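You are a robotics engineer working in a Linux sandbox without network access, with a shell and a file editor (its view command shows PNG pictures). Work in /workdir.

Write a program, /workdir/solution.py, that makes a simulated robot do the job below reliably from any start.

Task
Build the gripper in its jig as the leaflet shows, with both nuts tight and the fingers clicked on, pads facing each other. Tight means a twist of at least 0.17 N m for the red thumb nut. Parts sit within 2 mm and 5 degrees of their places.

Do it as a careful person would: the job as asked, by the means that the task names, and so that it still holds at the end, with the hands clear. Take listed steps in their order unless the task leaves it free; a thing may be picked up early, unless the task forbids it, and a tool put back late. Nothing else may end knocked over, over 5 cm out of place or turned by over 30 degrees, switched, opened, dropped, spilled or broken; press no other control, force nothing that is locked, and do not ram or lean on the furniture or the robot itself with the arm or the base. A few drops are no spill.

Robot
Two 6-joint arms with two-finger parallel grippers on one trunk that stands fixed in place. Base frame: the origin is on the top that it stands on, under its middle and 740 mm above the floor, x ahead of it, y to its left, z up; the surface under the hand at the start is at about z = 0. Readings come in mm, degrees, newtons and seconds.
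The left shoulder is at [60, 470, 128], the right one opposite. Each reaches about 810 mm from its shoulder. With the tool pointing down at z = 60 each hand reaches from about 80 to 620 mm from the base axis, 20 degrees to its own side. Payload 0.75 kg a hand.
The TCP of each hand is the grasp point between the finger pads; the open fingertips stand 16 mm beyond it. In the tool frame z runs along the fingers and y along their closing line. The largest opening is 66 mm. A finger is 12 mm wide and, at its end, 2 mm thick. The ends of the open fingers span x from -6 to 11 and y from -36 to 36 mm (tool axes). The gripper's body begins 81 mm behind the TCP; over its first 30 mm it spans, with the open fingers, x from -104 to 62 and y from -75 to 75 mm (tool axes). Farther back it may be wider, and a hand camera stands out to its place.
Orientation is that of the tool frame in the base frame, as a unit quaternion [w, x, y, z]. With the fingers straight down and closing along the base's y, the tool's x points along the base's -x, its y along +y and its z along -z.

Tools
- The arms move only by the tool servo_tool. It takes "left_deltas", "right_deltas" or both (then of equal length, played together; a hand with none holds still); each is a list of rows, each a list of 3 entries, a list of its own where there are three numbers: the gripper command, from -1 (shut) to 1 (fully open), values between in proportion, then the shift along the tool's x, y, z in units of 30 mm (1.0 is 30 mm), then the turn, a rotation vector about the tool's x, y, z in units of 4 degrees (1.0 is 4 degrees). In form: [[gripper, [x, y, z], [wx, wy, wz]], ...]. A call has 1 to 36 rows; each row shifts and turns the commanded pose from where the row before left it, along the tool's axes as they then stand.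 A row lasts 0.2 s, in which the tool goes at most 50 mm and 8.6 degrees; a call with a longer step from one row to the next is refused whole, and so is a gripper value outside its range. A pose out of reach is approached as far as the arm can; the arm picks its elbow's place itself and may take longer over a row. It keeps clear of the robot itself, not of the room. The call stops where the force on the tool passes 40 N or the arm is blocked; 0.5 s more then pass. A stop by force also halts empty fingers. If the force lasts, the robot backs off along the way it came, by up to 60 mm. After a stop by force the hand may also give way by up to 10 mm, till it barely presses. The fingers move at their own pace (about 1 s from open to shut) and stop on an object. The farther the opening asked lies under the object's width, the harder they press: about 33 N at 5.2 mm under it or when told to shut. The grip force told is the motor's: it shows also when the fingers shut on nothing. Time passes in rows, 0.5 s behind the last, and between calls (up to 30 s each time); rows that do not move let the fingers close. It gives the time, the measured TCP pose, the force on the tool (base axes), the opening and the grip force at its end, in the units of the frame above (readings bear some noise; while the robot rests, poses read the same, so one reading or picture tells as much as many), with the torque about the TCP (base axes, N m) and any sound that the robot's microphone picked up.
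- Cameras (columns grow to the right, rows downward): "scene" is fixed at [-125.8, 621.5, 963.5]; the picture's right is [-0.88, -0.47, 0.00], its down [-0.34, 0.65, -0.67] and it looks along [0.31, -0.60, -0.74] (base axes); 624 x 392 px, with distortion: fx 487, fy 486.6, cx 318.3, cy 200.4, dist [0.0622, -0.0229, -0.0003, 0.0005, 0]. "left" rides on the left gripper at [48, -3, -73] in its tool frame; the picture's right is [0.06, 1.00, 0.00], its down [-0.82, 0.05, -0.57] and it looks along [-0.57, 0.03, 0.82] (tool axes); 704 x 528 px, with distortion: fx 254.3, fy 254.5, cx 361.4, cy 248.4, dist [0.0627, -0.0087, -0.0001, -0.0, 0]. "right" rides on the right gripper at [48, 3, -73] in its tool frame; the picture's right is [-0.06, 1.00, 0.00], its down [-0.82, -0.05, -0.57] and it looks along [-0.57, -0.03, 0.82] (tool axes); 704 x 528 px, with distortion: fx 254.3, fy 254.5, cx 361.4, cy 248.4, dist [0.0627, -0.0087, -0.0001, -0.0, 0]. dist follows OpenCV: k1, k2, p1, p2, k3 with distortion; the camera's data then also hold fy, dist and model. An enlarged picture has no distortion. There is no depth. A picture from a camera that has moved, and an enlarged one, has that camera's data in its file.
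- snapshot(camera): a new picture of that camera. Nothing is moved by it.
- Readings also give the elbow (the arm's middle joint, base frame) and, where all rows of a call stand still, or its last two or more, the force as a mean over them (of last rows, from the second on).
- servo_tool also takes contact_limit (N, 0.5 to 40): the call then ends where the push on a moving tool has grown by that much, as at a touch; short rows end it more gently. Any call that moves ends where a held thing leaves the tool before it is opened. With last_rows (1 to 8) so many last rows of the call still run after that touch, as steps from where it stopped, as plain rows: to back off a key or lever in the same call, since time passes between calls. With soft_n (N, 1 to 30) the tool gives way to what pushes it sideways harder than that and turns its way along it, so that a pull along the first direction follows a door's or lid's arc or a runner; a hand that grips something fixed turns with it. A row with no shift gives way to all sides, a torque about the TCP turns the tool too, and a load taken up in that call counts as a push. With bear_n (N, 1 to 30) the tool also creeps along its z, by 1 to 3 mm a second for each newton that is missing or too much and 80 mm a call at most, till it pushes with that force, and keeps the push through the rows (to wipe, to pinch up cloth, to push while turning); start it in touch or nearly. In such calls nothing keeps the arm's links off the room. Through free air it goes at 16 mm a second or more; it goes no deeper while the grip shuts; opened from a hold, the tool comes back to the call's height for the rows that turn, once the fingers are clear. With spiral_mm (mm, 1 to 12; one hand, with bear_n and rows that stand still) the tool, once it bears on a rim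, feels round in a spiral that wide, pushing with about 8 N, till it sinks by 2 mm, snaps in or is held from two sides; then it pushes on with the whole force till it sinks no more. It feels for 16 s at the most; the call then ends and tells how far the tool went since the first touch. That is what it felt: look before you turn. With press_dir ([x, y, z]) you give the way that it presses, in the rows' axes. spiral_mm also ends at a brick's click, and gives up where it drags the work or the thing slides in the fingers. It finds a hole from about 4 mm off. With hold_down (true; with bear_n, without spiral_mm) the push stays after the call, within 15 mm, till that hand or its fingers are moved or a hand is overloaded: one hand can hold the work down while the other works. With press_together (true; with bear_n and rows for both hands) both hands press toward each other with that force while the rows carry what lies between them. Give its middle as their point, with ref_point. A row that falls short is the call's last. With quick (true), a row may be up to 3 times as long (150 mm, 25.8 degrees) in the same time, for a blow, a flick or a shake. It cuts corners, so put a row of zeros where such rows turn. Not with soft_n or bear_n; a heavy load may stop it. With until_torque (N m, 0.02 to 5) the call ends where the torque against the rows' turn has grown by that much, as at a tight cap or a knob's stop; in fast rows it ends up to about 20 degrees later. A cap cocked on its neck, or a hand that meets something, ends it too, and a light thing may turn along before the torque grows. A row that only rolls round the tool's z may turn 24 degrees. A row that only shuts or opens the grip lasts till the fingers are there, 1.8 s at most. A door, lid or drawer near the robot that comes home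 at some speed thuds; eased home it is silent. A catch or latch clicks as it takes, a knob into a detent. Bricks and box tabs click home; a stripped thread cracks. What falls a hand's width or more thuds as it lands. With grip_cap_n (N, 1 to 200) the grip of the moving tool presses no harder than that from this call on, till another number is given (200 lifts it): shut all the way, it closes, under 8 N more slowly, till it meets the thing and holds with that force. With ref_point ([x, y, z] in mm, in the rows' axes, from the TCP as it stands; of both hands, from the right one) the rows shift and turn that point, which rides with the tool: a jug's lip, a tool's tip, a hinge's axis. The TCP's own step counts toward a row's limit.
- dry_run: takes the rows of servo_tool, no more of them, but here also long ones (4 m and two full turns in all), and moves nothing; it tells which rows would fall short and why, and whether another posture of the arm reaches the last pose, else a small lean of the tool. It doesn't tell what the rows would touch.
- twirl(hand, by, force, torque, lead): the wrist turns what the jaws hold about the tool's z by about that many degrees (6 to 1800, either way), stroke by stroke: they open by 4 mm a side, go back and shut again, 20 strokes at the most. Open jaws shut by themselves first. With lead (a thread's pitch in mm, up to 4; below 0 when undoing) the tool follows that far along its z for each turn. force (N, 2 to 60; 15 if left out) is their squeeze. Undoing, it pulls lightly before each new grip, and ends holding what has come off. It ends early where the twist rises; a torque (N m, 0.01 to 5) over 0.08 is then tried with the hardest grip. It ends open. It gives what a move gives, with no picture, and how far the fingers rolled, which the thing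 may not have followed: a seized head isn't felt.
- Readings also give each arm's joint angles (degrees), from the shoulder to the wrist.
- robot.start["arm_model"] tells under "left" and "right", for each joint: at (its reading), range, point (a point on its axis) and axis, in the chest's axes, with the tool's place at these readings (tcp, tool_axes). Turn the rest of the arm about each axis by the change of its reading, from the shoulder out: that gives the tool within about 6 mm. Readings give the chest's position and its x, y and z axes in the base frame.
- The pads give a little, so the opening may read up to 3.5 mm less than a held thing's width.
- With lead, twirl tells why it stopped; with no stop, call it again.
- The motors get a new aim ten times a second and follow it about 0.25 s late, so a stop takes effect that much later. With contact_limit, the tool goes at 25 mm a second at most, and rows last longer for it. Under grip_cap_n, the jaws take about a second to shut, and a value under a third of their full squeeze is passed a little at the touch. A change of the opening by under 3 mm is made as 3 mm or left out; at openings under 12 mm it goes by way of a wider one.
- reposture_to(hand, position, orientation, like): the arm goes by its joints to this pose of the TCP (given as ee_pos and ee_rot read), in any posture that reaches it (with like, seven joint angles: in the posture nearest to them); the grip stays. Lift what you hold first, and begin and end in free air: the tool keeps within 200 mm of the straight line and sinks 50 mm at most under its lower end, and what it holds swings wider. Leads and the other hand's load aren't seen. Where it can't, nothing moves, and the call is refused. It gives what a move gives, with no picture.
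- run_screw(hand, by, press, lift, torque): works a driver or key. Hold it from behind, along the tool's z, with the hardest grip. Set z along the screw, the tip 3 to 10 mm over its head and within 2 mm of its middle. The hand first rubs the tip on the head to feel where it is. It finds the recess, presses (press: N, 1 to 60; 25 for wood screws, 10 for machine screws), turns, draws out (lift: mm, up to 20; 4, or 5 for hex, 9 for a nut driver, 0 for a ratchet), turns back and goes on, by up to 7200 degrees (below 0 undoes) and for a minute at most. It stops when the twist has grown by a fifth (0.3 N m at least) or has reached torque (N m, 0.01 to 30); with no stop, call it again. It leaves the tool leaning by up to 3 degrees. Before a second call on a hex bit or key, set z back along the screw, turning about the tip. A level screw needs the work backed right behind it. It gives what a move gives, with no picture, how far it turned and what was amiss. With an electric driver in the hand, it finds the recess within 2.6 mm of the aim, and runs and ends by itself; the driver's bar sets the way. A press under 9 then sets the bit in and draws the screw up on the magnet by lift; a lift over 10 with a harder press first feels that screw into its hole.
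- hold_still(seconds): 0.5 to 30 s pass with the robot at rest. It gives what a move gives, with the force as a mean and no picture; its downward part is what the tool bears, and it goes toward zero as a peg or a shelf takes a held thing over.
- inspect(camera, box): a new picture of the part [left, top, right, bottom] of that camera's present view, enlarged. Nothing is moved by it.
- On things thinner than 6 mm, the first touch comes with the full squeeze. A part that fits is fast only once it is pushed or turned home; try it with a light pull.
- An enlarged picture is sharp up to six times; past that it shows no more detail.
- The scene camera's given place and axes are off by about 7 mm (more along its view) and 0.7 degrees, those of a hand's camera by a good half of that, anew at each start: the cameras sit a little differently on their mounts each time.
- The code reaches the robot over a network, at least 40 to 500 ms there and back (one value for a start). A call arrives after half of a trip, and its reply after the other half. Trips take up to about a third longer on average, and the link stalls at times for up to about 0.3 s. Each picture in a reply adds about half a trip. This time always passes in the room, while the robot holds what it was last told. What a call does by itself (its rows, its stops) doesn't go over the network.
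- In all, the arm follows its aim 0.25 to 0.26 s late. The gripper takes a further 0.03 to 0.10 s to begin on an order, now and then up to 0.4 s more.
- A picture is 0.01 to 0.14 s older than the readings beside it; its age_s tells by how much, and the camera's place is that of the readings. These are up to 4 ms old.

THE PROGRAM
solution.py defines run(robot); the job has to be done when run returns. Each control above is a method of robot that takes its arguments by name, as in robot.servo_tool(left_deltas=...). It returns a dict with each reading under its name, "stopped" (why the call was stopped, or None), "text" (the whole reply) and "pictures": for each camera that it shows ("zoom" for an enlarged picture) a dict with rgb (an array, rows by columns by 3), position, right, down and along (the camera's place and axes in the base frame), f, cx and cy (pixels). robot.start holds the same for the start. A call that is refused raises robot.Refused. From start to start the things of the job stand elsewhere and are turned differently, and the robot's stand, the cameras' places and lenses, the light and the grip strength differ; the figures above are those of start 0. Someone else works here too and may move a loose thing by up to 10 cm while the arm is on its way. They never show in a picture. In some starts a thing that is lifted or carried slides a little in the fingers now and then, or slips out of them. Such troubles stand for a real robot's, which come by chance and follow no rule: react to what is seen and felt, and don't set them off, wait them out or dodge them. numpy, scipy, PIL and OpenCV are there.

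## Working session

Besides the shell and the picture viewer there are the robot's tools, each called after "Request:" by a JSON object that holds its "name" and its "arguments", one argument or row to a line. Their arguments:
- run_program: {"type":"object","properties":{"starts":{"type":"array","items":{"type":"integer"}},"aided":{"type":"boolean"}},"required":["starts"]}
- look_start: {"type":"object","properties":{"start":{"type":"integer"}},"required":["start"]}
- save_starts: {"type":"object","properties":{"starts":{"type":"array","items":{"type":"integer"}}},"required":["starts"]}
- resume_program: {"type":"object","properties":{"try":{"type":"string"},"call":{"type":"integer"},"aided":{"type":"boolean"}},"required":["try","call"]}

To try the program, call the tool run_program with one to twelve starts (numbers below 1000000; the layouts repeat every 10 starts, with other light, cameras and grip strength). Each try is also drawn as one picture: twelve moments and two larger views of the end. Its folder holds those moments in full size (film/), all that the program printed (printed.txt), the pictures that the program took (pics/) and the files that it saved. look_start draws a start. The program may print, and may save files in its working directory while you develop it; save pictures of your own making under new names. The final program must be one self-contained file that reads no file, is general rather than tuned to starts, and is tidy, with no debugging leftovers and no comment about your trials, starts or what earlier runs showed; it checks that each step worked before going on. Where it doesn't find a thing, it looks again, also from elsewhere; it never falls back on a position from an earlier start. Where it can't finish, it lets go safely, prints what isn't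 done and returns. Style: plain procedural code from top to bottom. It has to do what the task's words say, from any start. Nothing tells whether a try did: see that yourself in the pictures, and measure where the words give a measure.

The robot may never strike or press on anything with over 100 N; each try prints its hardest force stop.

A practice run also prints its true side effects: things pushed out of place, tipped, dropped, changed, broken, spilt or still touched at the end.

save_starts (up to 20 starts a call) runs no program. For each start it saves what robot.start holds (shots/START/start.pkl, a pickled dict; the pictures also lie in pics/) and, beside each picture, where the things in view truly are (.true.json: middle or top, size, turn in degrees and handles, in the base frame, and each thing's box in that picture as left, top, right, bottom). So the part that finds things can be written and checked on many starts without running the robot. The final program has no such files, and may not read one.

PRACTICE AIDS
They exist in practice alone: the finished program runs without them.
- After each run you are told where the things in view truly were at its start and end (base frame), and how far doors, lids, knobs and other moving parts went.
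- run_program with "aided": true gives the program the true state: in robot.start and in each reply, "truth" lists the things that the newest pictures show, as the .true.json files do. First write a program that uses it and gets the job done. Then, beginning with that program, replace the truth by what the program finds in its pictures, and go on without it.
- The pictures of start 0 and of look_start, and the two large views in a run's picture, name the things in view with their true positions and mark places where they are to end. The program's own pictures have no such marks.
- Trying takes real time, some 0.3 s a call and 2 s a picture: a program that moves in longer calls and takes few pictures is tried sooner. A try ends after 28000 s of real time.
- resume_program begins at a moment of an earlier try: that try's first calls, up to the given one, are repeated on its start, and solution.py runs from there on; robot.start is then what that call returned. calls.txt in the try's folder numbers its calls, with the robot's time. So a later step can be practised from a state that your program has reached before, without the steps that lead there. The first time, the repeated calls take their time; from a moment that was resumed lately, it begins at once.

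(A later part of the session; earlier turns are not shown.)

```bash
cd /workdir; ls -R runs/003_start0 | head -50; head -c 1500 runs/003_start0/printed.txt; cat runs/003_start0/calls.txt; cat > dev/tile.py <<'E'
import sys,cv2,numpy as np
def tile(files,out,cols=2,scale=1.0):
    ims=[cv2.imread(f) if isinstance(f,str) else f for f in files]
    ims=[cv2.resize(i,None,fx=scale,fy=scale,interpolation=cv2.INTER_AREA if scale<1 else cv2.INTER_CUBIC) for i in ims]
    h=max(i.shape[0] for i in ims); w=max(i.shape[1] for i in ims)
    rows=(len(ims)+cols-1)//cols
    o=np.zeros((rows*h,cols*w,3),np.uint8)
    for k,i in enumerate(ims):
        o[k//cols*h:k//cols*h+i.shape[0],k%cols*w:k%cols*w+i.shape[1]]=i
    cv2.imwrite(out,o)
if __name__=='__main__':
    tile(sys.argv[4:],sys.argv[1],int(sys.argv[2]),float(sys.argv[3]))
E
python3 dev/tile.py v/a.png 2 1 $(ls runs/003_start0/pics/*zoom*.png | head -4);python3 dev/tile.py v/b.png 2 1 $(ls runs/003_start0/pics/*zoom*.png | tail -5)
```

```text
runs/003_start0:
calls.txt
film
film.png
pics
printed.txt
solution.py

runs/003_start0/film:
00_0s.png
01_0s.png
02_0s.png
03_0s.png
04_0s.png
05_0s.png
06_1s.png
07_1s.png
08_1s.png
09_1s.png
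10_1s.png
11_1s.png

runs/003_start0/pics:
000_left.json
000_left.png
000_right.json
000_right.png
000_scene.json
000_scene.png
001_zoom.json
001_zoom.png
002_zoom.json
002_zoom.png
003_zoom.json
003_zoom.png
004_zoom.json
004_zoom.png
005_zoom.json
005_zoom.png
006_zoom.json
006_zoom.png
007_zoom.json
007_zoom.png
008_zoom.json
008_zoom.png
009_zoom.json
009_zoom.png
/workdir/runs/003_start0 ['.link', 'solution.py', 'printed.txt', 'pics']
['Refused', 'start']
[{'name': 'mounting plate', 'centre': [264.0, 153.0, 36.0], 'size': [130.0, 48.0, 72.0], 'yaw': 24.0, 'tilt': 0, 'foot_top_z': [0.0, 72.0]}, {'name': 'gripper motor', 'centre': [152.0, 218.0, 28.0], 'size': [35.0, 35.0, 55.0], 'yaw': 4.0, 'tilt': 0, 'foot_top_z': [0.0, 55.0]}, {'name': 'gripper body', 'centre': [258.0, -181.0, 22.0], 'size': [130.0, 48.0, 44.0], 'yaw': 180.0, 'tilt': 0, 'foot_top_z': [0.0, 45.0]}, {'name': 'brass pinion', 'centre': [104.0, -9.0, 10.0], 'size': [27.0, 27.0, 20.0], 'yaw': -82.0, 'tilt': 0, 'foot_top_z': [0.0, 20.0]}, {'name': 'slotted cover', 'centre': [113.0, -267.0, 4.0], 'size': [130.0, 48.0, 8.0], 'yaw': -120.0, 'tilt': 0, 'foot_top_z': [0.0, 8.0]}, {'name': 'toothed rack', 'centre': [20.0, 181.0, 16.0], 'size': [53.0, 10.0, 32.0], 'yaw': -27.0, 'tilt': 0, 'foot_top_z': [0.0, 32.0]}, {'name': 'toothed rack', 'centre': [6.0, -165.0, 16.0], 'size': [53.0, 10.0, 32.0], 'yaw': 57.0, 'tilt': 0, 'foot_top_z': [0.0, 32.0]}, {'name': 'red thumb nut', 'centre': [313.0, -299.0, 7.0], 'size': [22.0, 22.0, 14.0], 'yaw': -98.0, 'tilt': 0, 'foot_top_z': [0.0, 14.0]}, {'name': 'gripper finger', 'centre': [-8.0, -246.0, 6.0], 'size': [19.0, 33.0, 58.0], 'yaw': 170.0, 'tilt': 103, 'foot_top_z': [-10.0, 22.0]}, {'name': 'red thumb nut', 'centre': [238.0, -75.0, 7.0], 'size': [22.0, 22.0, 14.0], 'yaw':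 -178.0, 'tilt': 0, 'foot_top_z': [0.0, 14.0]}, {'name': 'gripper 1 0.1 s inspect
2 0.3 s inspect
3 0.4 s inspect
4 0.6 s inspect
5 0.7 s inspect
6 0.8 s inspect
7 1.0 s inspect
8 1.1 s inspect
9 1.3 s inspect
```

View /workdir/v/a.png

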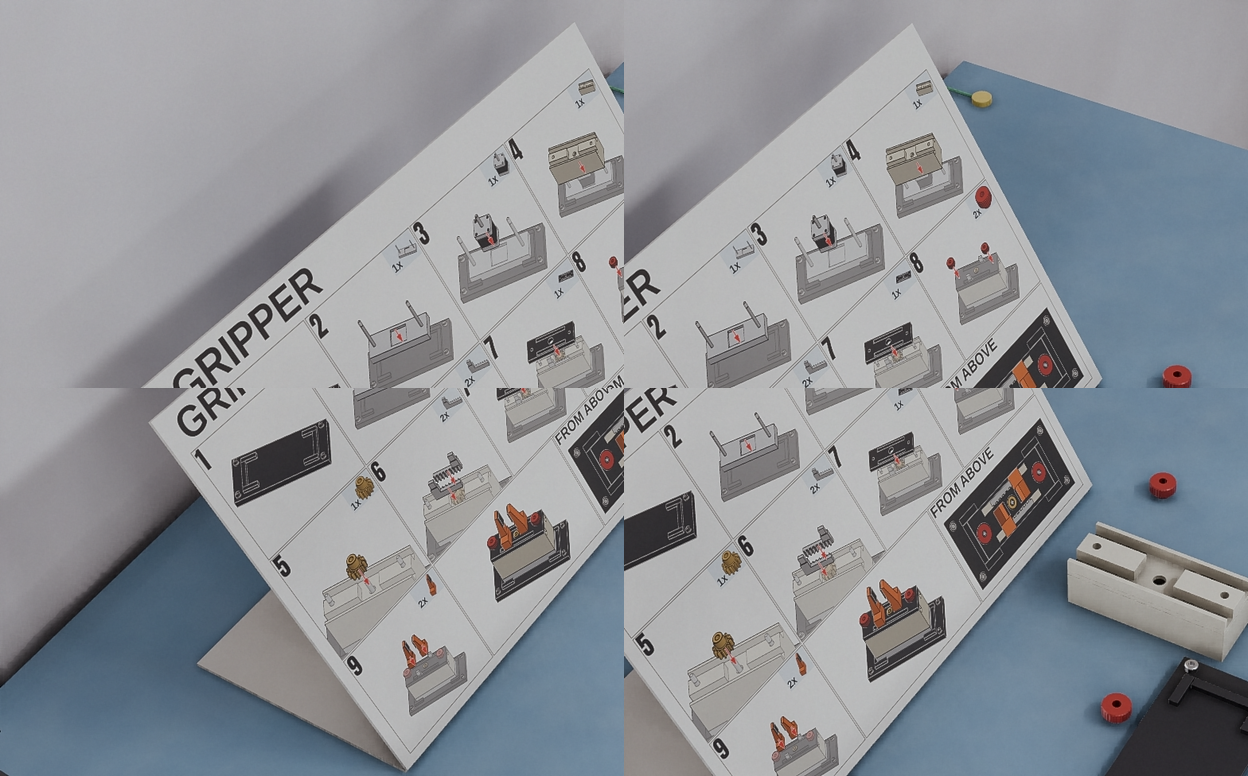

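View /workdir/v/b.png

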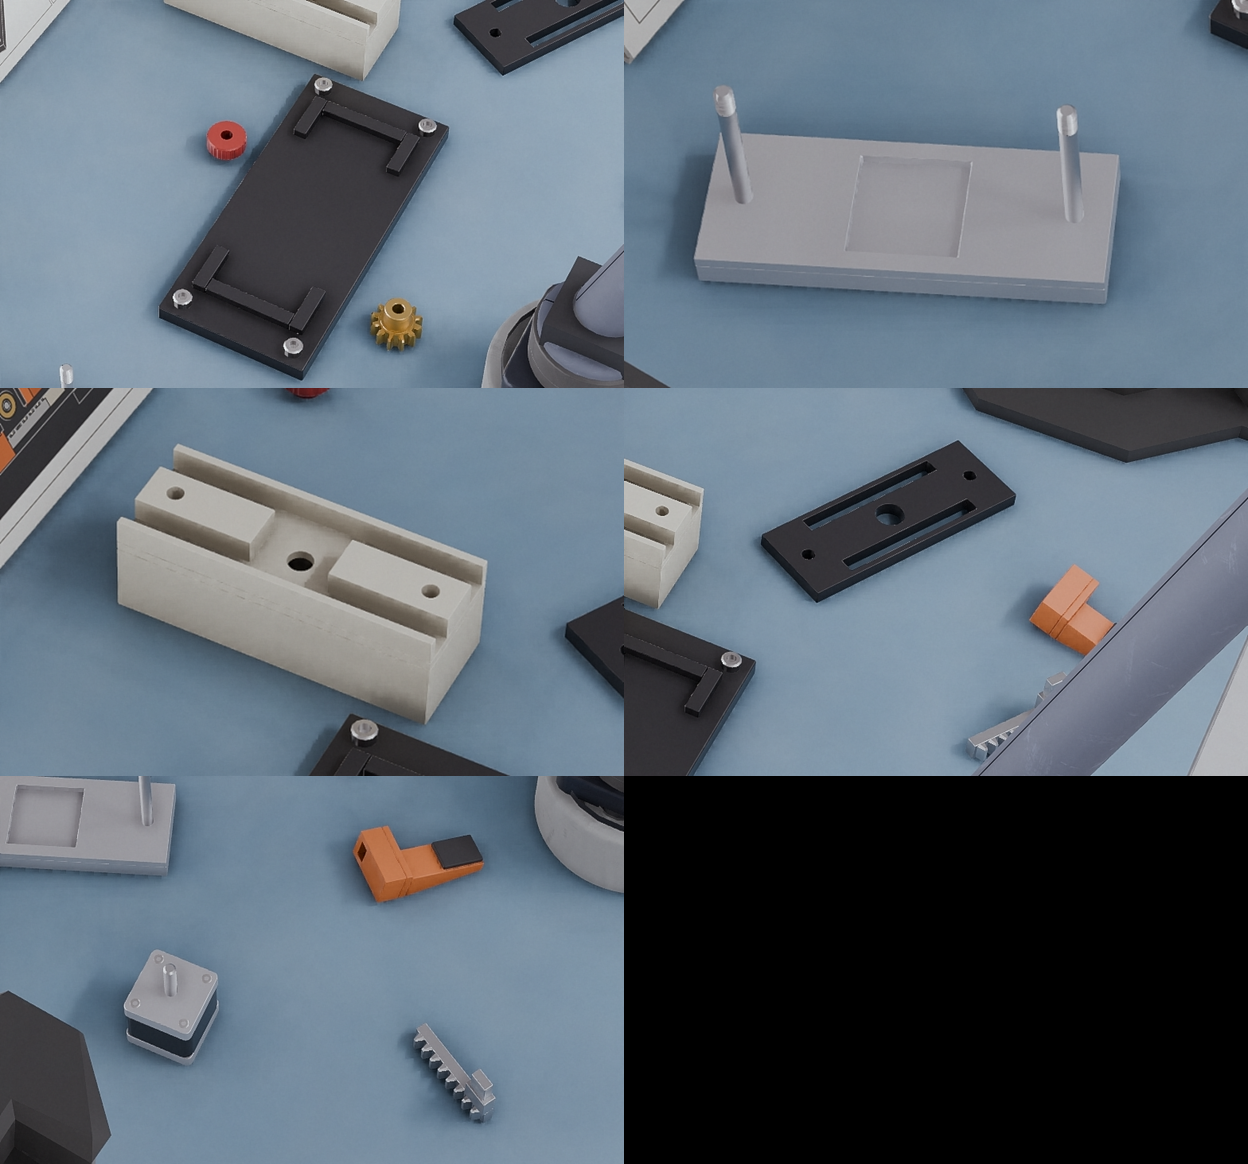

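```bash
cd /workdir; cat > dev/xlib.py <<'E'
import numpy as np, pickle
from scipy.spatial.transform import Rotation as Rot
np.set_printoptions(precision=2,suppress=True,linewidth=200)
def q2R(q): return Rot.from_quat([q[1],q[2],q[3],q[0]]).as_matrix()
def R2q(R):
    q=Rot.from_matrix(R).as_quat(); return [q[3],q[0],q[1],q[2]]
def Rz(a): return Rot.from_euler('z',a,degrees=True).as_matrix()
def Ry(a): return Rot.from_euler('y',a,degrees=True).as_matrix()
def Rx(a): return Rot.from_euler('x',a,degrees=True).as_matrix()
DOWN=np.diag([-1.,1,-1])
def rv(R): return Rot.from_matrix(R).as_rotvec(degrees=True)
def pose(r,h): return np.array(r[h+'_ee_pos']),q2R(r[h+'_ee_rot'])
def rows_between(p0,R0,p1,R1,g,step=30,astep=6,nmin=1):
    w=rv(R0.T@R1); d=p1-p0
    n=int(max(nmin,np.ceil(np.linalg.norm(d)/step),np.ceil(np.linalg.norm(w)/astep)))
    rows=[];R=R0
    dR=Rot.from_rotvec(w/n,degrees=True).as_matrix()
    for i in range(n):
        rows.append([g,list(R.T@d/n/30),list(w/n/4)]); R=R@dR
    return rows
E
cat > solution.py <<'E'
import sys; sys.path.insert(0,'/workdir/dev')
from xlib import *
def run(robot):
    r=robot.start; h='left'
    cp,cR=pose(r,h)
    def show(r):
        p,R=pose(r,h); print('t',r['time_s'],'p',p,'err',p-cp,'rot err',rv(R@cR.T),r[h+'_wrist_force'],r[h+'_joint angles'],r['stopped'],list(r.get('pictures',{}).keys()))
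    for i in range(3):
        r=robot.servo_tool(left_deltas=[[1,[0,0,0],[0,0,0]]]); show(r)
    print(r['text'])
    def go(p,R,g=1):
        nonlocal cp,cR
        rows=rows_between(cp,cR,np.array(p,float),R,g)
        r=robot.servo_tool(left_deltas=rows); cp,cR=np.array(p,float),R; show(r); return r
    go([290,-40,260],DOWN@Ry(0))
    go([290,-40,260],Ry(-15)@DOWN)
    r=robot.snapshot(camera='left')
    go([250,-40,280],Ry(-15)@DOWN,-1)
    r=robot.snapshot(camera='left'); print(r['text'])
    go([300,-40,200],Ry(-40)@DOWN,-1)
    r=robot.snapshot(camera='left')
    for i in range(4): go(cp+[0,2,0],cR,-1)
    for i in range(4): go(cp+[0,-2,0],cR,-1)
    for i in range(4): go(cp+[0,0,2],cR,-1)
    for i in range(4): go(cp+[0,0,-2],cR,-1)
    for i in range(4): go(cp+[2,0,0],cR,-1)
    for i in range(4): go(cp+[-2,0,0],cR,-1)
    print(robot.dry_run(left_deltas=[[1,[0,0,0],[0,0,40]]])['text'])
    print(robot.hold_still(seconds=1)['text'])
E
```

```text
(no output)
```

Request:
{"name": "run_program", "arguments": {
  "starts": [1],
  "aided": true
}}

```text
start 1: the program ran to its end; ended at 31 s after 36 calls; force stops 0; side effects: none; picture: runs/004_start1/film.png
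truly, at the start (base frame, mm): mounting plate middle [51.0, 165.0, 36.0], turned 151.0 degrees; gripper motor middle [0.0, -191.0, 28.0], turned -61.0 degrees; gripper body middle [292.0, -360.0, 22.0], turned -180.0 degrees; brass pinion middle [80.0, 43.0, 10.0], turned 143.0 degrees; slotted cover middle [120.0, -263.0, 4.0], turned 85.0 degrees; toothed rack middle [54.0, 263.0, 16.0], turned 134.0 degrees; red thumb nut middle [271.0, 138.0, 7.0], turned -46.0 degrees; gripper finger middle [289.0, -187.0, 6.0], turned 169.0 degrees; red thumb nut middle [175.0, 86.0, 7.0], turned 144.0 degrees; gripper finger middle [49.0, -285.0, 6.0], turned 68.0 degrees; gripper leaflet middle [480.0, -43.0, 133.0], turned -90.0 degrees
truly, at the end (base frame, mm): mounting plate middle [51.0, 165.0, 36.0], turned 151.0 degrees; gripper motor middle [0.0, -191.0, 28.0], turned -61.0 degrees; gripper body middle [292.0, -360.0, 22.0], turned -180.0 degrees; brass pinion middle [80.0, 43.0, 10.0], turned 143.0 degrees; slotted cover middle [120.0, -263.0, 4.0], turned 85.0 degrees; toothed rack middle [54.0, 263.0, 16.0], turned 134.0 degrees; red thumb nut middle [271.0, 138.0, 7.0], turned -46.0 degrees; gripper finger middle [289.0, -187.0, 6.0], turned 169.0 degrees; red thumb nut middle [175.0, 86.0, 7.0], turned 144.0 degrees; gripper finger middle [49.0, -285.0, 6.0], turned 68.0 degrees; gripper leaflet middle [480.0, -43.0, 133.0], turned -90.0 degrees
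23 0.02] [1.0, -0.4, 0.7] [76.7, 27.2, 0.0, 71.0, -40.1, 75.7, 84.6] None []
t 20.3 p [299.5  -3.1 170.9] err [ -0.5  36.9 -33.1] rot err [ 0.4   0.23 -0.1 ] [1.1, -3.3, 2.5] [76.8, 27.2, 0.0, 71.0, -40.1, 75.5, 84.8] None []
t 21.2 p [299.2  -3.3 168.8] err [ -0.8  36.7 -33.2] rot err [ 0.25  0.27 -0.03] [1.5, -4.4, 3.8] [76.8, 27.2, 0.0, 71.4, -40.1, 75.1, 85.0] None []
t 22.1 p [299.   -3.  166.7] err [ -1.   37.  -33.3] rot err [ 0.25  0.27 -0.03] [1.4, -3.9, 2.7] [76.8, 27.2, 0.0, 71.8, -40.1, 74.8, 85.3] None []
t 22.9 p [299.1  -3.1 166.5] err [ -2.9  36.9 -33.5] rot err [ 0.25  0.27 -0.03] [-0.8, 3.9, 1.3] [76.8, 27.2, 0.0, 71.8, -40.1, 74.8, 85.3] None []
t 23.8 p [300.5  -2.5 166.6] err [ -3.5  37.5 -33.4] rot err [ 0.25  0.27 -0.03] [-3.0, 6.3, 0.0] [76.6, 27.3, 0.0, 71.8, -40.1, 74.7, 85.2] None []
t 24.6 p [302.9  -1.7 166.7] err [ -3.1  38.3 -33.3] rot err [0.36 0.27 0.01] [-3.2, 10.3, -0.6] [76.3, 27.3, 0.0, 71.7, -40.1, 74.6, 84.9] None []
t 25.5 p [304.4  -1.5 166.9] err [ -3.6  38.5 -33.1] rot err [0.36 0.27 0.01] [-2.3, 8.5, -1.1] [76.1, 27.3, 0.0, 71.7, -40.1, 74.6, 84.8] None []
t 26.3 p [304.9  -1.4 167. ] err [ -1.1  38.6 -33. ] rot err [0.36 0.27 0.01] [-2.8, 5.9, -1.1] [76.1, 27.3, 0.0, 71.6, -40.1, 74.5, 84.7] None []
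t 27.2 p [303.6  -2.2 167.1] err [ -0.4  37.8 -32.9] rot err [ 0.25  0.27 -0.03] [0.2, 4.4, -0.7] [76.2, 27.3, 0.0, 71.6, -40.1, 74.5, 84.8] None []
t 28.0 p [302.5  -2.8 167.2] err [  0.5  37.2 -32.8] rot err [ 0.19  0.27 -0.18] [-0.5, 3.7, -0.6] [76.3, 27.3, 0.0, 71.6, -40.1, 74.5, 84.9] None []
t 28.9 p [300.1  -3.4 166. ] err [  0.1  36.6 -34. ] rot err [ 0.15  0.27 -0.07] [1.8, -4.7, 2.3] [76.6, 27.3, 0.0, 71.8, -40.1, 74.5, 85.3] None []
every row is in reach
time_s: 30.6
left_ee_pos: [299.8, -3.2, 165.5]
left_ee_rot: [0.34, 0.002, 0.941, 0.001]
left_wrist_force: [1.1, -4.1, 2.5]
left_mean force: [1.41, -4.23, 2.25]
left_torque: [-0.01, 0.07, -0.07]
left_finger_gap: 0.0
left_grasp_force: 24.6
left_joint angles: [76.7, 27.3, 0.0, 71.9, -40.1, 74.5, 85.3]
left_elbow: [104.1, 284.9, 367.0]
right_ee_pos: [355.2, -483.3, 259.6]
right_ee_rot: [-0.004, 0.003, 1.0, -0.001]
right_wrist_force: [-0.5, -0.1, 0.0]
right_mean force: [-0.13, -0.12, -0.02]
right_torque: [0.02, 0.01, 0.02]
right_finger_gap: 65.9
right_grasp_force: 0.1
right_joint angles: [-2.5, -11.6, 0.0, 96.7, -0.1, 95.4, -2.2]
right_elbow: [58.1, -470.0, 434.1]
chest position: [0.0, 0.1, 128.0]
chest axes: [[1.0, 0.0, 0.0], [0.0, 1.0, 0.0], [0.0, 0.0, 1.0]]
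```

```bash
cd /workdir; d=$(ls -d runs/*/ | tail -1); cat $d/printed.txt; ls $d/pics | grep png | tr '\n' ' '
```

```text
t 0.9 p [290.3  -2.2 221.5] err [0.2 0.3 0. ] rot err [-0.   -0.11 -0.  ] [-1.0, 3.0, -1.2] [64.0, 45.9, 0.0, 19.1, -0.1, 115.9, 63.9] None []
t 1.7 p [290.3  -2.2 221.6] err [0.2 0.3 0.1] rot err [-0.   -0.11 -0.  ] [-1.2, 2.2, -1.9] [64.0, 45.9, 0.0, 19.1, -0.1, 115.9, 63.9] None []
t 2.6 p [290.3  -2.2 221.7] err [0.2 0.3 0.2] rot err [-0.   -0.11 -0.  ] [-1.3, 3.1, -1.8] [64.0, 45.9, 0.0, 19.1, -0.1, 116.0, 63.9] None []
time_s: 2.6
left_ee_pos: [290.3, -2.2, 221.7]
left_ee_rot: [-0.003, 0.001, 1.0, 0.007]
left_wrist_force: [-1.3, 3.1, -1.8]
left_mean force: [-0.75, 2.3, -1.55]
left_torque: [-0.12, 0.0, -0.03]
left_finger_gap: 65.9
left_grasp_force: 0.1
left_joint angles: [64.0, 45.9, 0.0, 19.1, -0.1, 116.0, 63.9]
left_elbow: [173.0, 238.9, 293.9]
right_ee_pos: [355.3, -483.0, 259.9]
right_ee_rot: [-0.004, 0.002, 1.0, -0.002]
right_wrist_force: [-0.7, 1.5, -0.9]
right_mean force: [-0.83, 0.55, -0.52]
right_torque: [-0.03, -0.05, 0.0]
right_finger_gap: 65.9
right_grasp_force: 0.0
right_joint angles: [-2.4, -11.6, 0.0, 96.7, -0.2, 95.3, -2.2]
right_elbow: [58.1, -470.0, 434.1]
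left joints allow a turn about the tool's z of: [230.0, -110.0]
chest position: [0.0, 0.1, 128.0]
chest axes: [[1.0, 0.0, 0.0], [0.0, 1.0, 0.0], [0.0, 0.0, 1.0]]
t 3.4 p [290.1  -1.9 228.5] err [  0.1  38.1 -31.5] rot err [ 0.23  0.   -0.11] [-2.3, 6.4, -1.3] [64.0, 47.2, 0.0, 15.0, -0.1, 118.1, 63.9] None []
t 4.7 p [291.2  -6.  211.3] err [  1.2  34.  -48.7] rot err [ 1.75  1.11 -0.12] [7.0, -17.9, 6.0] [69.2, 35.7, 0.0, 41.1, -13.8, 99.5, 66.1] None []
t 6.2 p [251.8  -6.8 231.8] err [  1.8  33.2 -48.2] rot err [ 1.52  0.52 -0.15] [3.0, -10.6, 2.3] [73.6, 32.8, 0.0, 42.4, -14.6, 101.8, 69.9] None []
taken
t 8.1 p [299.8  -4.1 154.1] err [ -0.2  35.9 -45.9] rot err [1.66 0.59 0.12] [3.4, -12.3, 1.2] [76.7, 28.8, 0.0, 71.5, -40.2, 74.9, 85.4] None []
t 9.2 p [299.5  -2.7 151.5] err [ -0.5  35.3 -48.5] rot err [ 1.96  0.63 -0.02] [3.6, -14.2, 0.6] [76.7, 28.7, 0.0, 72.1, -40.2, 74.7, 85.4] None []
t 10.1 p [298.8  -1.2 151.9] err [ -1.2  34.8 -48.1] rot err [ 1.89  0.74 -0.17] [3.1, -13.9, -1.0] [76.7, 28.3, 0.0, 72.7, -40.2, 74.5, 85.4] None []
t 10.9 p [298.    1.1 152.5] err [ -2.   35.1 -47.5] rot err [ 1.89  0.74 -0.17] [2.4, -14.6, 1.0] [76.7, 27.8, 0.0, 73.5, -40.2, 74.3, 85.6] None []
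t 11.8 p [297.7   2.9 152.2] err [ -2.3  34.9 -47.8] rot err [ 1.85  0.74 -0.06] [3.0, -14.2, 0.3] [76.7, 27.4, 0.0, 74.2, -40.2, 74.1, 85.9] None []
t 12.6 p [297.6   3.1 153.4] err [ -2.4  37.1 -46.6] rot err [ 1.74  0.74 -0.1 ] [-0.6, 2.7, -3.6] [76.7, 27.2, 0.0, 74.2, -40.2, 74.0, 85.9] None []
t 13.5 p [298.1   1.6 156.2] err [ -1.9  37.6 -43.8] rot err [ 1.38  0.59 -0.11] [-0.9, 2.8, -4.6] [76.7, 27.2, 0.0, 73.7, -40.2, 74.2, 85.8] None []
t 14.3 p [298.4   0.3 160.1] err [ -1.6  38.3 -39.9] rot err [ 0.98  0.48 -0.01] [-1.7, 7.2, -3.1] [76.7, 27.2, 0.0, 73.1, -40.2, 74.4, 85.7] None []
t 15.2 p [299.   -1.4 163.9] err [ -1.   38.6 -36.1] rot err [0.72 0.38 0.02] [-1.7, 8.2, -3.5] [76.7, 27.2, 0.0, 72.4, -40.2, 74.6, 85.4] None []
t 16.0 p [299.3  -1.8 166.1] err [ -0.7  38.2 -35.9] rot err [ 0.66  0.38 -0.13] [-1.3, 7.7, -3.5] [76.7, 27.2, 0.0, 72.0, -40.2, 74.9, 85.2] None []
t 17.0 p [299.1  -2.1 166.8] err [ -0.9  37.9 -37.2] rot err [ 0.66  0.23 -0.13] [-0.7, 8.2, -3.2] [76.7, 27.2, 0.0, 71.8, -40.2, 75.0, 85.1] None []
t 17.8 p [299.5  -2.6 169.4] err [ -0.5  37.4 -36.6] rot err [ 0.55  0.23 -0.17] [-1.6, 9.4, -3.0] [76.7, 27.2, 0.0, 71.3, -40.1, 75.3, 84.8] None []
t 18.6 p [299.2  -2.6 170.6] err [ -0.8  37.4 -37.4] rot err [0.72 0.23 0.02] [-1.6, 8.5, -2.7] [76.7, 27.2, 0.0, 71.1, -40.1, 75.6, 84.6] None []
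t 19.5 p [299.1  -2.6 170.9] err [ -0.9  37.4 -35.1] rot err [0.72 0.23 0.02] [1.0, -0.4, 0.7] [76.7, 27.2, 0.0, 71.0, -40.1, 75.7, 84.6] None []
t 20.3 p [299.5  -3.1 170.9] err [ -0.5  36.9 -33.1] rot err [ 0.4   0.23 -0.1 ] [1.1, -3.3, 2.5] [76.8, 27.2, 0.0, 71.0, -40.1, 75.5, 84.8] None []
t 21.2 p [299.2  -3.3 168.8] err [ -0.8  36.7 -33.2] rot err [ 0.25  0.27 -0.03] [1.5, -4.4, 3.8] [76.8, 27.2, 0.0, 71.4, -40.1, 75.1, 85.0] None []
t 22.1 p [299.   -3.  166.7] err [ -1.   37.  -33.3] rot err [ 0.25  0.27 -0.03] [1.4, -3.9, 2.7] [76.8, 27.2, 0.0, 71.8, -40.1, 74.8, 85.3] None []
t 22.9 p [299.1  -3.1 166.5] err [ -2.9  36.9 -33.5] rot err [ 0.25  0.27 -0.03] [-0.8, 3.9, 1.3] [76.8, 27.2, 0.0, 71.8, -40.1, 74.8, 85.3] None []
t 23.8 p [300.5  -2.5 166.6] err [ -3.5  37.5 -33.4] rot err [ 0.25  0.27 -0.03] [-3.0, 6.3, 0.0] [76.6, 27.3, 0.0, 71.8, -40.1, 74.7, 85.2] None []
t 24.6 p [302.9  -1.7 166.7] err [ -3.1  38.3 -33.3] rot err [0.36 0.27 0.01] [-3.2, 10.3, -0.6] [76.3, 27.3, 0.0, 71.7, -40.1, 74.6, 84.9] None []
t 25.5 p [304.4  -1.5 166.9] err [ -3.6  38.5 -33.1] rot err [0.36 0.27 0.01] [-2.3, 8.5, -1.1] [76.1, 27.3, 0.0, 71.7, -40.1, 74.6, 84.8] None []
t 26.3 p [304.9  -1.4 167. ] err [ -1.1  38.6 -33. ] rot err [0.36 0.27 0.01] [-2.8, 5.9, -1.1] [76.1, 27.3, 0.0, 71.6, -40.1, 74.5, 84.7] None []
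t 27.2 p [303.6  -2.2 167.1] err [ -0.4  37.8 -32.9] rot err [ 0.25  0.27 -0.03] [0.2, 4.4, -0.7] [76.2, 27.3, 0.0, 71.6, -40.1, 74.5, 84.8] None []
t 28.0 p [302.5  -2.8 167.2] err [  0.5  37.2 -32.8] rot err [ 0.19  0.27 -0.18] [-0.5, 3.7, -0.6] [76.3, 27.3, 0.0, 71.6, -40.1, 74.5, 84.9] None []
t 28.9 p [300.1  -3.4 166. ] err [  0.1  36.6 -34. ] rot err [ 0.15  0.27 -0.07] [1.8, -4.7, 2.3] [76.6, 27.3, 0.0, 71.8, -40.1, 74.5, 85.3] None []
every row is in reach
time_s: 30.6
left_ee_pos: [299.8, -3.2, 165.5]
left_ee_rot: [0.34, 0.002, 0.941, 0.001]
left_wrist_force: [1.1, -4.1, 2.5]
left_mean force: [1.41, -4.23, 2.25]
left_torque: [-0.01, 0.07, -0.07]
left_finger_gap: 0.0
left_grasp_force: 24.6
left_joint angles: [76.7, 27.3, 0.0, 71.9, -40.1, 74.5, 85.3]
left_elbow: [104.1, 284.9, 367.0]
right_ee_pos: [355.2, -483.3, 259.6]
right_ee_rot: [-0.004, 0.003, 1.0, -0.001]
right_wrist_force: [-0.5, -0.1, 0.0]
right_mean force: [-0.13, -0.12, -0.02]
right_torque: [0.02, 0.01, 0.02]
right_finger_gap: 65.9
right_grasp_force: 0.1
right_joint angles: [-2.5, -11.6, 0.0, 96.7, -0.1, 95.4, -2.2]
right_elbow: [58.1, -470.0, 434.1]
chest position: [0.0, 0.1, 128.0]
chest axes: [[1.0, 0.0, 0.0], [0.0, 1.0, 0.0], [0.0, 0.0, 1.0]]
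000_left.png 000_right.png 000_scene.png 006_left.png 009_left.png 011_left.png 
```

```bash
cd /workdir; d=runs/004_start1; python3 dev/tile.py v/a.png 2 1 $d/pics/006_left.png $d/pics/009_left.png $d/pics/011_left.png $d/pics/000_right.png
```

```text
(no output)
```

View /workdir/v/a.png

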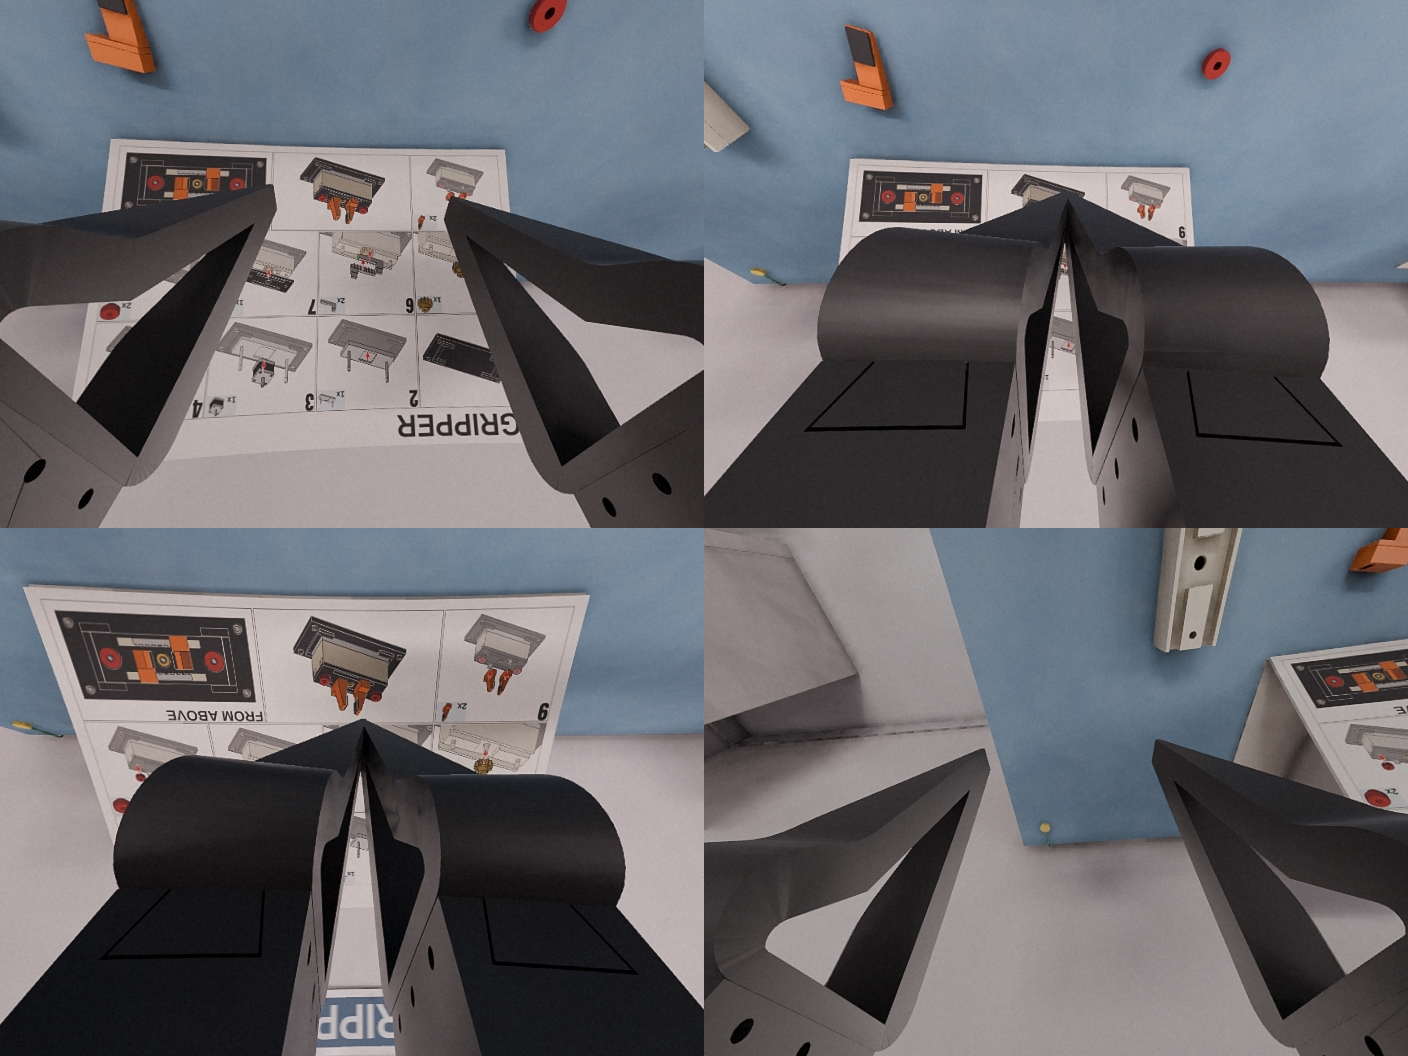

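View /workdir/runs/004_start1/film.png

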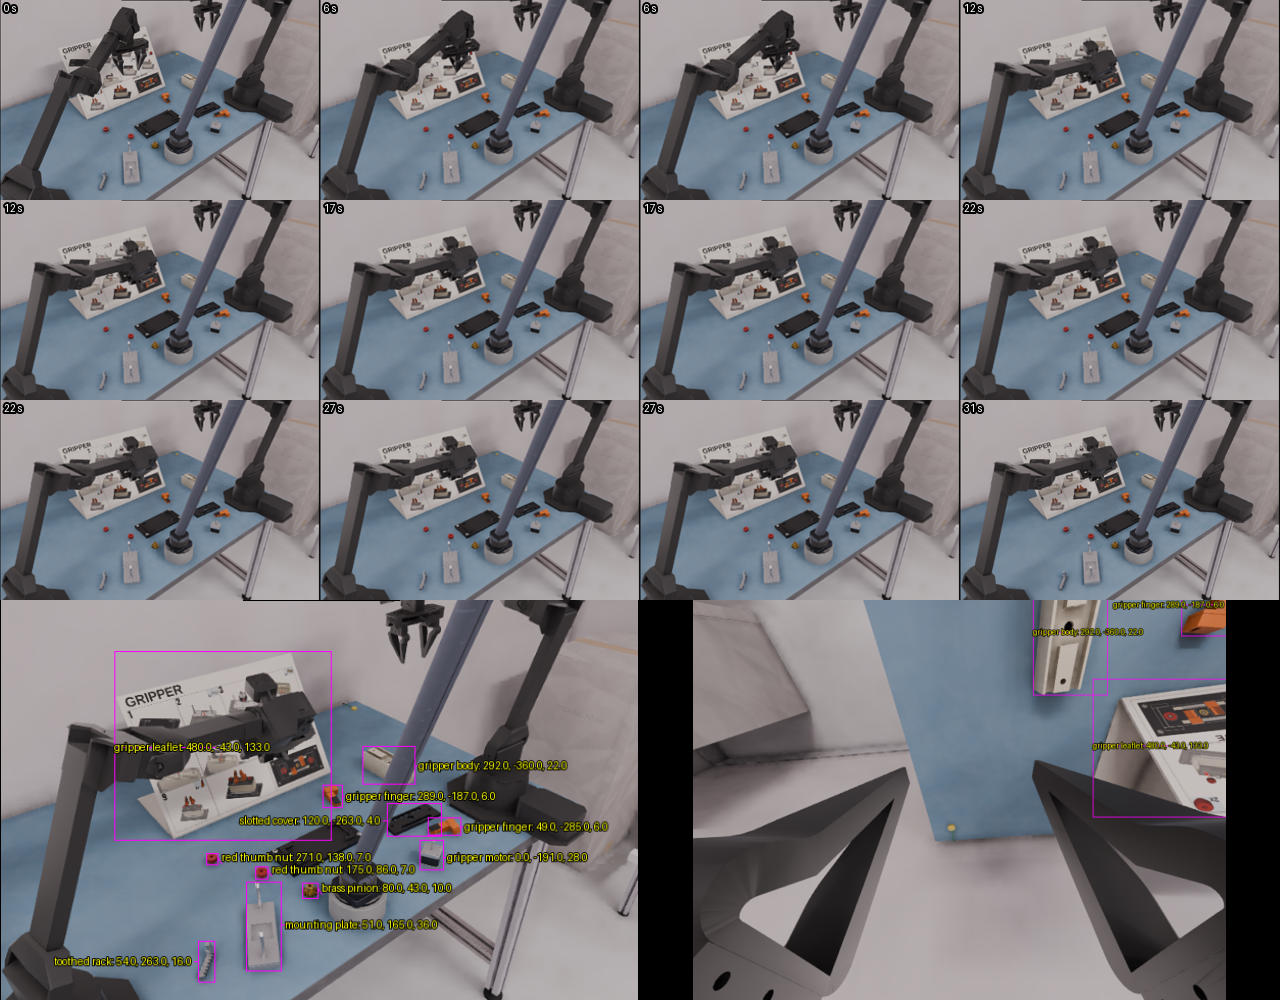

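```bash
cd /workdir; cat >> dev/xlib.py <<'E'

IDX=[0,1,3,4,5,6]
def fk(model,q,jac=False):
    R=np.eye(3); t=np.zeros(3); ax=[];pt=[]
    for i,a in zip(IDX,q):
        w=R@np.array(model['axis'][i]); w/=np.linalg.norm(w); p=R@np.array(model['point'][i])+t
        ax.append(w);pt.append(p)
        D=Rot.from_rotvec(w*np.radians(a-model['at'][i])).as_matrix()
        R=D@R; t=D@(t-p)+p
    tcp=R@np.array(model['tcp'])+t
    T=R@Rot.from_matrix(np.array(model['tool_axes']).T).as_matrix()
    if jac:
        J=np.array([np.r_[np.cross(w,tcp-p)*np.pi/180,w] for w,p in zip(ax,pt)]).T
        return tcp+[0,0,128],T,J
    return tcp+[0,0,128],T
def ik(model,p,R,q0):
    q=np.array(q0,float)
    for i in range(60):
        pp,RR,J=fk(model,q,True)
        e=np.r_[p-pp,rv(R@RR.T)]
        W=np.array([1,1,1,3,3,3.])
        dq=np.linalg.solve((J*W[:,None]).T@(J*W[:,None])+1e-3*np.eye(6),(J*W[:,None]).T@(e*W))
        m=np.abs(dq).max()
        q+=dq*min(1,15/max(m,1e-9))
        if m<1e-4: break
    return q,np.linalg.norm(e)
def joints(r,h): return np.array(r[h+'_joint angles'])[IDX]
E
cat > dev/t1.py <<'E'
from xlib import *
for s in range(10):
    d=pickle.load(open(f'/workdir/shots/{s}/start.pkl','rb'))
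    for h in('left','right'):
        m=d['arm_model'][h]
        p,R=fk(m,joints(d,h)); pr,Rr=pose(d,h)
        P=np.array(m['point'])
        c=d['pictures'][h]
        print(s,h,p-pr,rv(R@Rr.T),np.linalg.norm(P[3]-P[1]).round(1),np.linalg.norm(P[5]-P[3]).round(1),np.linalg.norm(P[5]-m['tcp']).round(1),Rr.T@(c['position']-pr),np.round(Rr.T@c['along'],3),np.round(Rr.T@c['right'],3))
d=pickle.load(open(f'/workdir/shots/1/start.pkl','rb'));m=d['arm_model']['left']
print(fk(m,[76.7, 27.3,71.9, -40.1, 74.5, 85.3])[0],[299.8, -3.2, 165.5])
print(fk(m,[73.6, 32.8, 42.4, -14.6, 101.8, 69.9])[0],[251.8,-6.8,231.8])
E
cd dev; python3 t1.py
```

```text
0 left [-0.28  0.61  0.13] [-0.02  0.1   0.06] 305.9 300.0 199.8 [ 47.89  -2.81 -73.43] [-0.57  0.03  0.82] [0.06 1.   0.  ]
0 right [ 0.39  0.19 -0.17] [-0.01  0.08  0.02] 305.9 300.0 199.7 [ 48.38   3.01 -72.33] [-0.57 -0.03  0.82] [-0.06  1.   -0.  ]
1 left [ 0.26  0.44 -0.39] [ 0.1  -0.06  0.06] 305.9 300.0 199.7 [ 47.58  -2.97 -72.97] [-0.58  0.04  0.82] [ 0.06  1.   -0.  ]
1 right [ 0.04 -0.07 -0.1 ] [ 0.04 -0.1  -0.03] 305.9 300.1 199.7 [ 47.59   3.42 -72.24] [-0.58 -0.03  0.82] [-0.06  1.   -0.  ]
2 left [-0.06 -0.45 -0.19] [-0.08 -0.04 -0.03] 305.9 300.1 199.7 [ 48.98  -2.81 -72.63] [-0.57  0.03  0.82] [0.06 1.   0.  ]
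2 right [-0.1   0.25  0.29] [0.04 0.07 0.05] 305.9 300.0 199.8 [ 48.43   3.32 -72.56] [-0.57 -0.03  0.82] [-0.06  1.   -0.  ]
3 left [ 0.02  0.15 -0.05] [ 0.02  0.05 -0.04] 305.9 300.0 199.7 [ 47.64  -2.9  -73.64] [-0.57  0.03  0.82] [0.06 1.   0.  ]
3 right [ 0.4   0.09 -0.16] [ 0.05  0.11 -0.15] 305.9 300.0 199.7 [ 46.92   3.47 -72.37] [-0.57 -0.03  0.82] [-0.06  1.    0.  ]
4 left [-0.34  0.37 -0.16] [0.01 0.03 0.06] 305.9 300.1 199.7 [ 48.03  -2.67 -73.06] [-0.57  0.03  0.82] [0.06 1.   0.  ]
4 right [ 0.24  0.   -0.35] [ 0.01  0.11 -0.04] 305.9 300.0 199.7 [ 48.67   2.45 -71.92] [-0.57 -0.04  0.82] [-0.06  1.    0.  ]
5 left [-0.01 -0.12  0.38] [-0.08 -0.18  0.06] 305.9 300.1 199.7 [ 47.88  -2.81 -73.44] [-0.58  0.03  0.82] [0.06 1.   0.  ]
5 right [ 0.59 -0.45  0.22] [ 0.04 -0.05 -0.07] 305.9 300.0 199.7 [ 48.27   2.73 -72.25] [-0.57 -0.04  0.82] [-0.06  1.    0.  ]
6 left [0.17 0.3  0.  ] [ 0.02  0.1  -0.02] 305.9 300.0 199.7 [ 47.84  -2.76 -73.63] [-0.57  0.03  0.82] [0.06 1.   0.  ]
6 right [-0.05 -0.01  0.17] [ 0.01 -0.02  0.04] 305.9 300.0 199.8 [ 48.21   3.55 -71.93] [-0.57 -0.04  0.82] [-0.06  1.    0.  ]
7 left [-0.49  0.06 -0.09] [ 0.05  0.14 -0.03] 305.9 300.0 199.8 [ 47.74  -2.9  -73.53] [-0.57  0.04  0.82] [0.06 1.   0.  ]
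7 right [-0.1   0.31  0.46] [ 0.05 -0.08 -0.06] 305.9 300.0 199.7 [ 47.03   2.33 -72.25] [-0.57 -0.04  0.82] [-0.06  1.    0.  ]
8 left [0.33 0.42 0.  ] [ 0.03 -0.04  0.09] 305.9 300.0 199.7 [ 47.63  -3.05 -73.33] [-0.57  0.03  0.82] [0.06 1.   0.  ]
8 right [0.03 0.07 0.11] [-0.03 -0.15 -0.05] 305.9 300.0 199.7 [ 47.47   2.03 -72.25] [-0.57 -0.04  0.82] [-0.06  1.    0.  ]
9 left [-0.18 -0.41 -0.47] [ 0.05 -0.   -0.04] 305.9 300.0 199.7 [ 47.88  -3.06 -73.45] [-0.57  0.04  0.82] [ 0.06  1.   -0.  ]
9 right [0.07 0.14 0.17] [ 0.02 -0.01  0.05] 305.9 300.0 199.7 [ 46.79   3.36 -72.24] [-0.57 -0.03  0.82] [-0.06  1.    0.  ]
[299.38  -3.43 165.52] [299.8, -3.2, 165.5]
[251.77  -6.68 231.24] [251.8, -6.8, 231.8]
```

```bash
cd /workdir; cat > solution.py <<'E'
import sys,time; sys.path.insert(0,'/workdir/dev')
from xlib import *
def run(robot):
    r=robot.start; M=r['arm_model']
    H=['left','right']
    C={h:pose(r,h) for h in H}; Q={h:joints(r,h) for h in H}
    log=[]
    def go(T,extra=0,**kw):
        rows={h:rows_between(*C[h],*T[h],1) for h in H}
        n=max(len(v) for v in rows.values())
        rows={h:rows_between(*C[h],*T[h],1,nmin=n)+[[1,[0,0,0],[0,0,0]]]*extra for h in H}
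        r=robot.servo_tool(left_deltas=rows['left'],right_deltas=rows['right'],**kw)
        for h in H:
            C[h]=T[h]; Q[h],e=ik(M[h],*T[h],Q[h])
        log.append(({h:(C[h],Q[h].copy()) for h in H},{k:v for k,v in r.items() if k!='pictures'}))
        print(r['time_s'],r['stopped'],*[joints(r,h)-Q[h] for h in H])
        return r
    t0=time.time()
    for T in ({'left':(np.array([250,250,180.]),Rz(-45)@DOWN),'right':(np.array([250,-250,180.]),Rz(45)@DOWN)},
              {'left':(np.array([180,20,150.]),Rz(-70)@DOWN),'right':(np.array([250,-350,180.]),Rz(45)@DOWN)}):
        go(T)
        for i in range(3): go(T,extra=4)
        q0={h:Q[h].copy() for h in H}
        for a in list(np.arange(0,2,.25))+list(np.arange(2,-2,-.25))+list(np.arange(-2,0.1,.25)):
            go({h:fk(M[h],q0[h]+a*np.array([1,-1,1,1,1,1])) for h in H},extra=2)
    print('real',time.time()-t0)
    pickle.dump((M,log),open('log.pkl','wb'))
E
```

```text
(no output)
```

Request:
{"name": "run_program", "arguments": {
  "starts": [0]
}}

```text
start 0: the program ran to its end; ended at 95 s after 74 calls; force stops 0; side effects: none; picture: runs/005_start0/film.png
truly, at the start (base frame, mm): mounting plate middle [264.0, 153.0, 36.0], turned 24.0 degrees; gripper motor middle [152.0, 218.0, 28.0], turned 4.0 degrees; gripper body middle [258.0, -181.0, 22.0], turned 180.0 degrees; brass pinion middle [104.0, -9.0, 10.0], turned -82.0 degrees; slotted cover middle [113.0, -267.0, 4.0], turned -120.0 degrees; toothed rack middle [20.0, 181.0, 16.0], turned -27.0 degrees; toothed rack middle [6.0, -165.0, 16.0], turned 57.0 degrees; red thumb nut middle [313.0, -299.0, 7.0], turned -98.0 degrees; gripper finger middle [-8.0, -246.0, 6.0], turned 170.0 degrees; red thumb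 nut middle [238.0, -75.0, 7.0], turned -178.0 degrees; gripper finger middle [85.0, 80.0, 6.0], turned -131.0 degrees; gripper leaflet middle [468.0, -69.0, 133.0], turned -92.0 degrees
truly, at the end (base frame, mm): mounting plate middle [264.0, 153.0, 36.0], turned 24.0 degrees; gripper motor middle [152.0, 218.0, 28.0], turned 4.0 degrees; gripper body middle [258.0, -181.0, 22.0], turned 180.0 degrees; brass pinion middle [104.0, -9.0, 10.0], turned -82.0 degrees; slotted cover middle [113.0, -267.0, 4.0], turned -120.0 degrees; toothed rack middle [20.0, 181.0, 16.0], turned -27.0 degrees; toothed rack middle [6.0, -165.0, 16.0], turned 57.0 degrees; red thumb nut middle [313.0, -299.0, 7.0], turned -98.0 degrees; gripper finger middle [-8.0, -246.0, 6.0], turned 170.0 degrees; red thumb nut middle [238.0, -75.0, 7.0], turned -178.0 degrees; gripper finger middle [85.0, 80.0, 6.0], turned -131.0 degrees; gripper leaflet middle [468.0, -69.0, 133.0], turned -92.0 degrees
1.37 -0.58 -1.11  0.27 -0.03] [ 0.02  0.48 -0.33 -0.59  0.01  0.07]
62.1 None [ 0.18  1.62 -0.43 -1.16  0.02  0.42] [-0.13  0.53 -0.48 -0.54  0.16 -0.18]
63.3 None [ 0.03  1.77 -0.48 -0.91 -0.03  0.27] [ 0.12  0.48 -0.33 -0.79 -0.09  0.07]
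64.5 None [ 0.18  2.02 -0.13 -1.06 -0.28  0.32] [ 0.27  0.53 -0.28 -0.74 -0.14  0.12]
65.7 None [ 0.03  2.27 -0.28 -0.91 -0.13  0.07] [ 0.12  0.58 -0.13 -0.79 -0.19  0.07]
66.9 None [ 0.28  1.92 -0.03 -0.76  0.22  0.32] [ 0.37  0.33  0.12 -0.54  0.16  0.22]
68.1 None [ 0.23  1.67  0.22 -0.51  0.47  0.27] [ 0.52  0.08  0.27 -0.39  0.31  0.47]
69.3 None [ 0.48  1.42  0.37 -0.86  0.22  0.52] [ 0.47 -0.17  0.52 -0.24  0.06  0.42]
70.5 None [ 0.33  1.17  0.42 -0.61  0.47  0.57] [ 0.02 -0.42  0.77 -0.09 -0.19  0.07]
71.8 None [ 0.38  0.92  0.27 -0.86  0.52  0.62] [ 0.27 -0.47  0.62 -0.34  0.06  0.42]
73.0 None [ 0.23  0.67 -0.08 -0.61  0.77  0.57] [ 0.32 -0.52  0.57 -0.09  0.11  0.47]
74.2 None [ 0.28  0.42  0.07 -0.76  0.32  0.22] [ 0.27 -0.47  0.42 -0.34  0.06  0.42]
75.4 None [ 0.33  0.17  0.32 -0.71  0.27  0.27] [ 0.42 -0.42  0.37 -0.09  0.21  0.57]
76.6 None [ 0.38  0.02  0.47 -0.66  0.32  0.32] [ 0.67 -0.37  0.22 -0.34  0.36  0.82]
77.8 None [ 0.43  0.07  0.42 -0.71  0.37  0.47] [ 0.42 -0.22  0.07 -0.19  0.61  0.67]
79.0 None [ 0.28  0.02  0.37 -0.66  0.42  0.42] [ 0.27 -0.47  0.22 -0.34  0.36  0.32]
80.2 None [ 0.33  0.07  0.32 -0.51  0.47  0.47] [ 0.12 -0.52  0.37 -0.09  0.21  0.17]
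81.5 None [ 0.28  0.02  0.37 -0.46  0.62  0.52] [ 0.37 -0.47  0.32 -0.34  0.26  0.42]
82.7 None [ 0.33  0.27  0.32 -0.81  0.57  0.37] [ 0.02 -0.32  0.07 -0.09  0.51  0.27]
83.9 None [ 0.38  0.32  0.27 -0.76  0.72  0.52] [ 0.17 -0.27  0.22 -0.24  0.46  0.42]
85.1 None [ 0.43  0.27  0.12 -0.71  0.87  0.57] [ 0.02 -0.52  0.47 -0.49  0.21 -0.03]
86.3 None [ 0.28  0.62 -0.03 -0.96  0.42  0.42] [-0.23 -0.27  0.12 -0.44 -0.04 -0.18]
87.5 None [ 0.13  0.77 -0.08 -1.01  0.07  0.17] [ 0.02  0.08 -0.03 -0.69 -0.29 -0.03]
88.7 None [ 0.18  1.02 -0.23 -1.06 -0.18  0.22] [-0.03  0.23  0.02 -0.44 -0.14 -0.18]
89.9 None [ 0.13  1.27 -0.28 -1.01  0.27  0.07] [ 0.12  0.38 -0.23 -0.69 -0.19 -0.13]
91.2 None [ 0.28  1.52 -0.23 -1.26  0.02  0.22] [ 0.07  0.63 -0.38 -0.54  0.06  0.22]
92.4 None [ 0.23  1.77 -0.08 -1.01 -0.13  0.17] [ 0.22  0.38 -0.33 -0.59 -0.09  0.27]
93.6 None [ 0.38  1.92 -0.33 -0.86  0.32  0.62] [ 0.27  0.43 -0.18 -0.54 -0.14  0.22]
94.8 None [ 0.23  2.07 -0.28 -1.11  0.07  0.37] [ 0.22  0.48 -0.23 -0.49  0.01  0.17]
real 119.66275668144226
```

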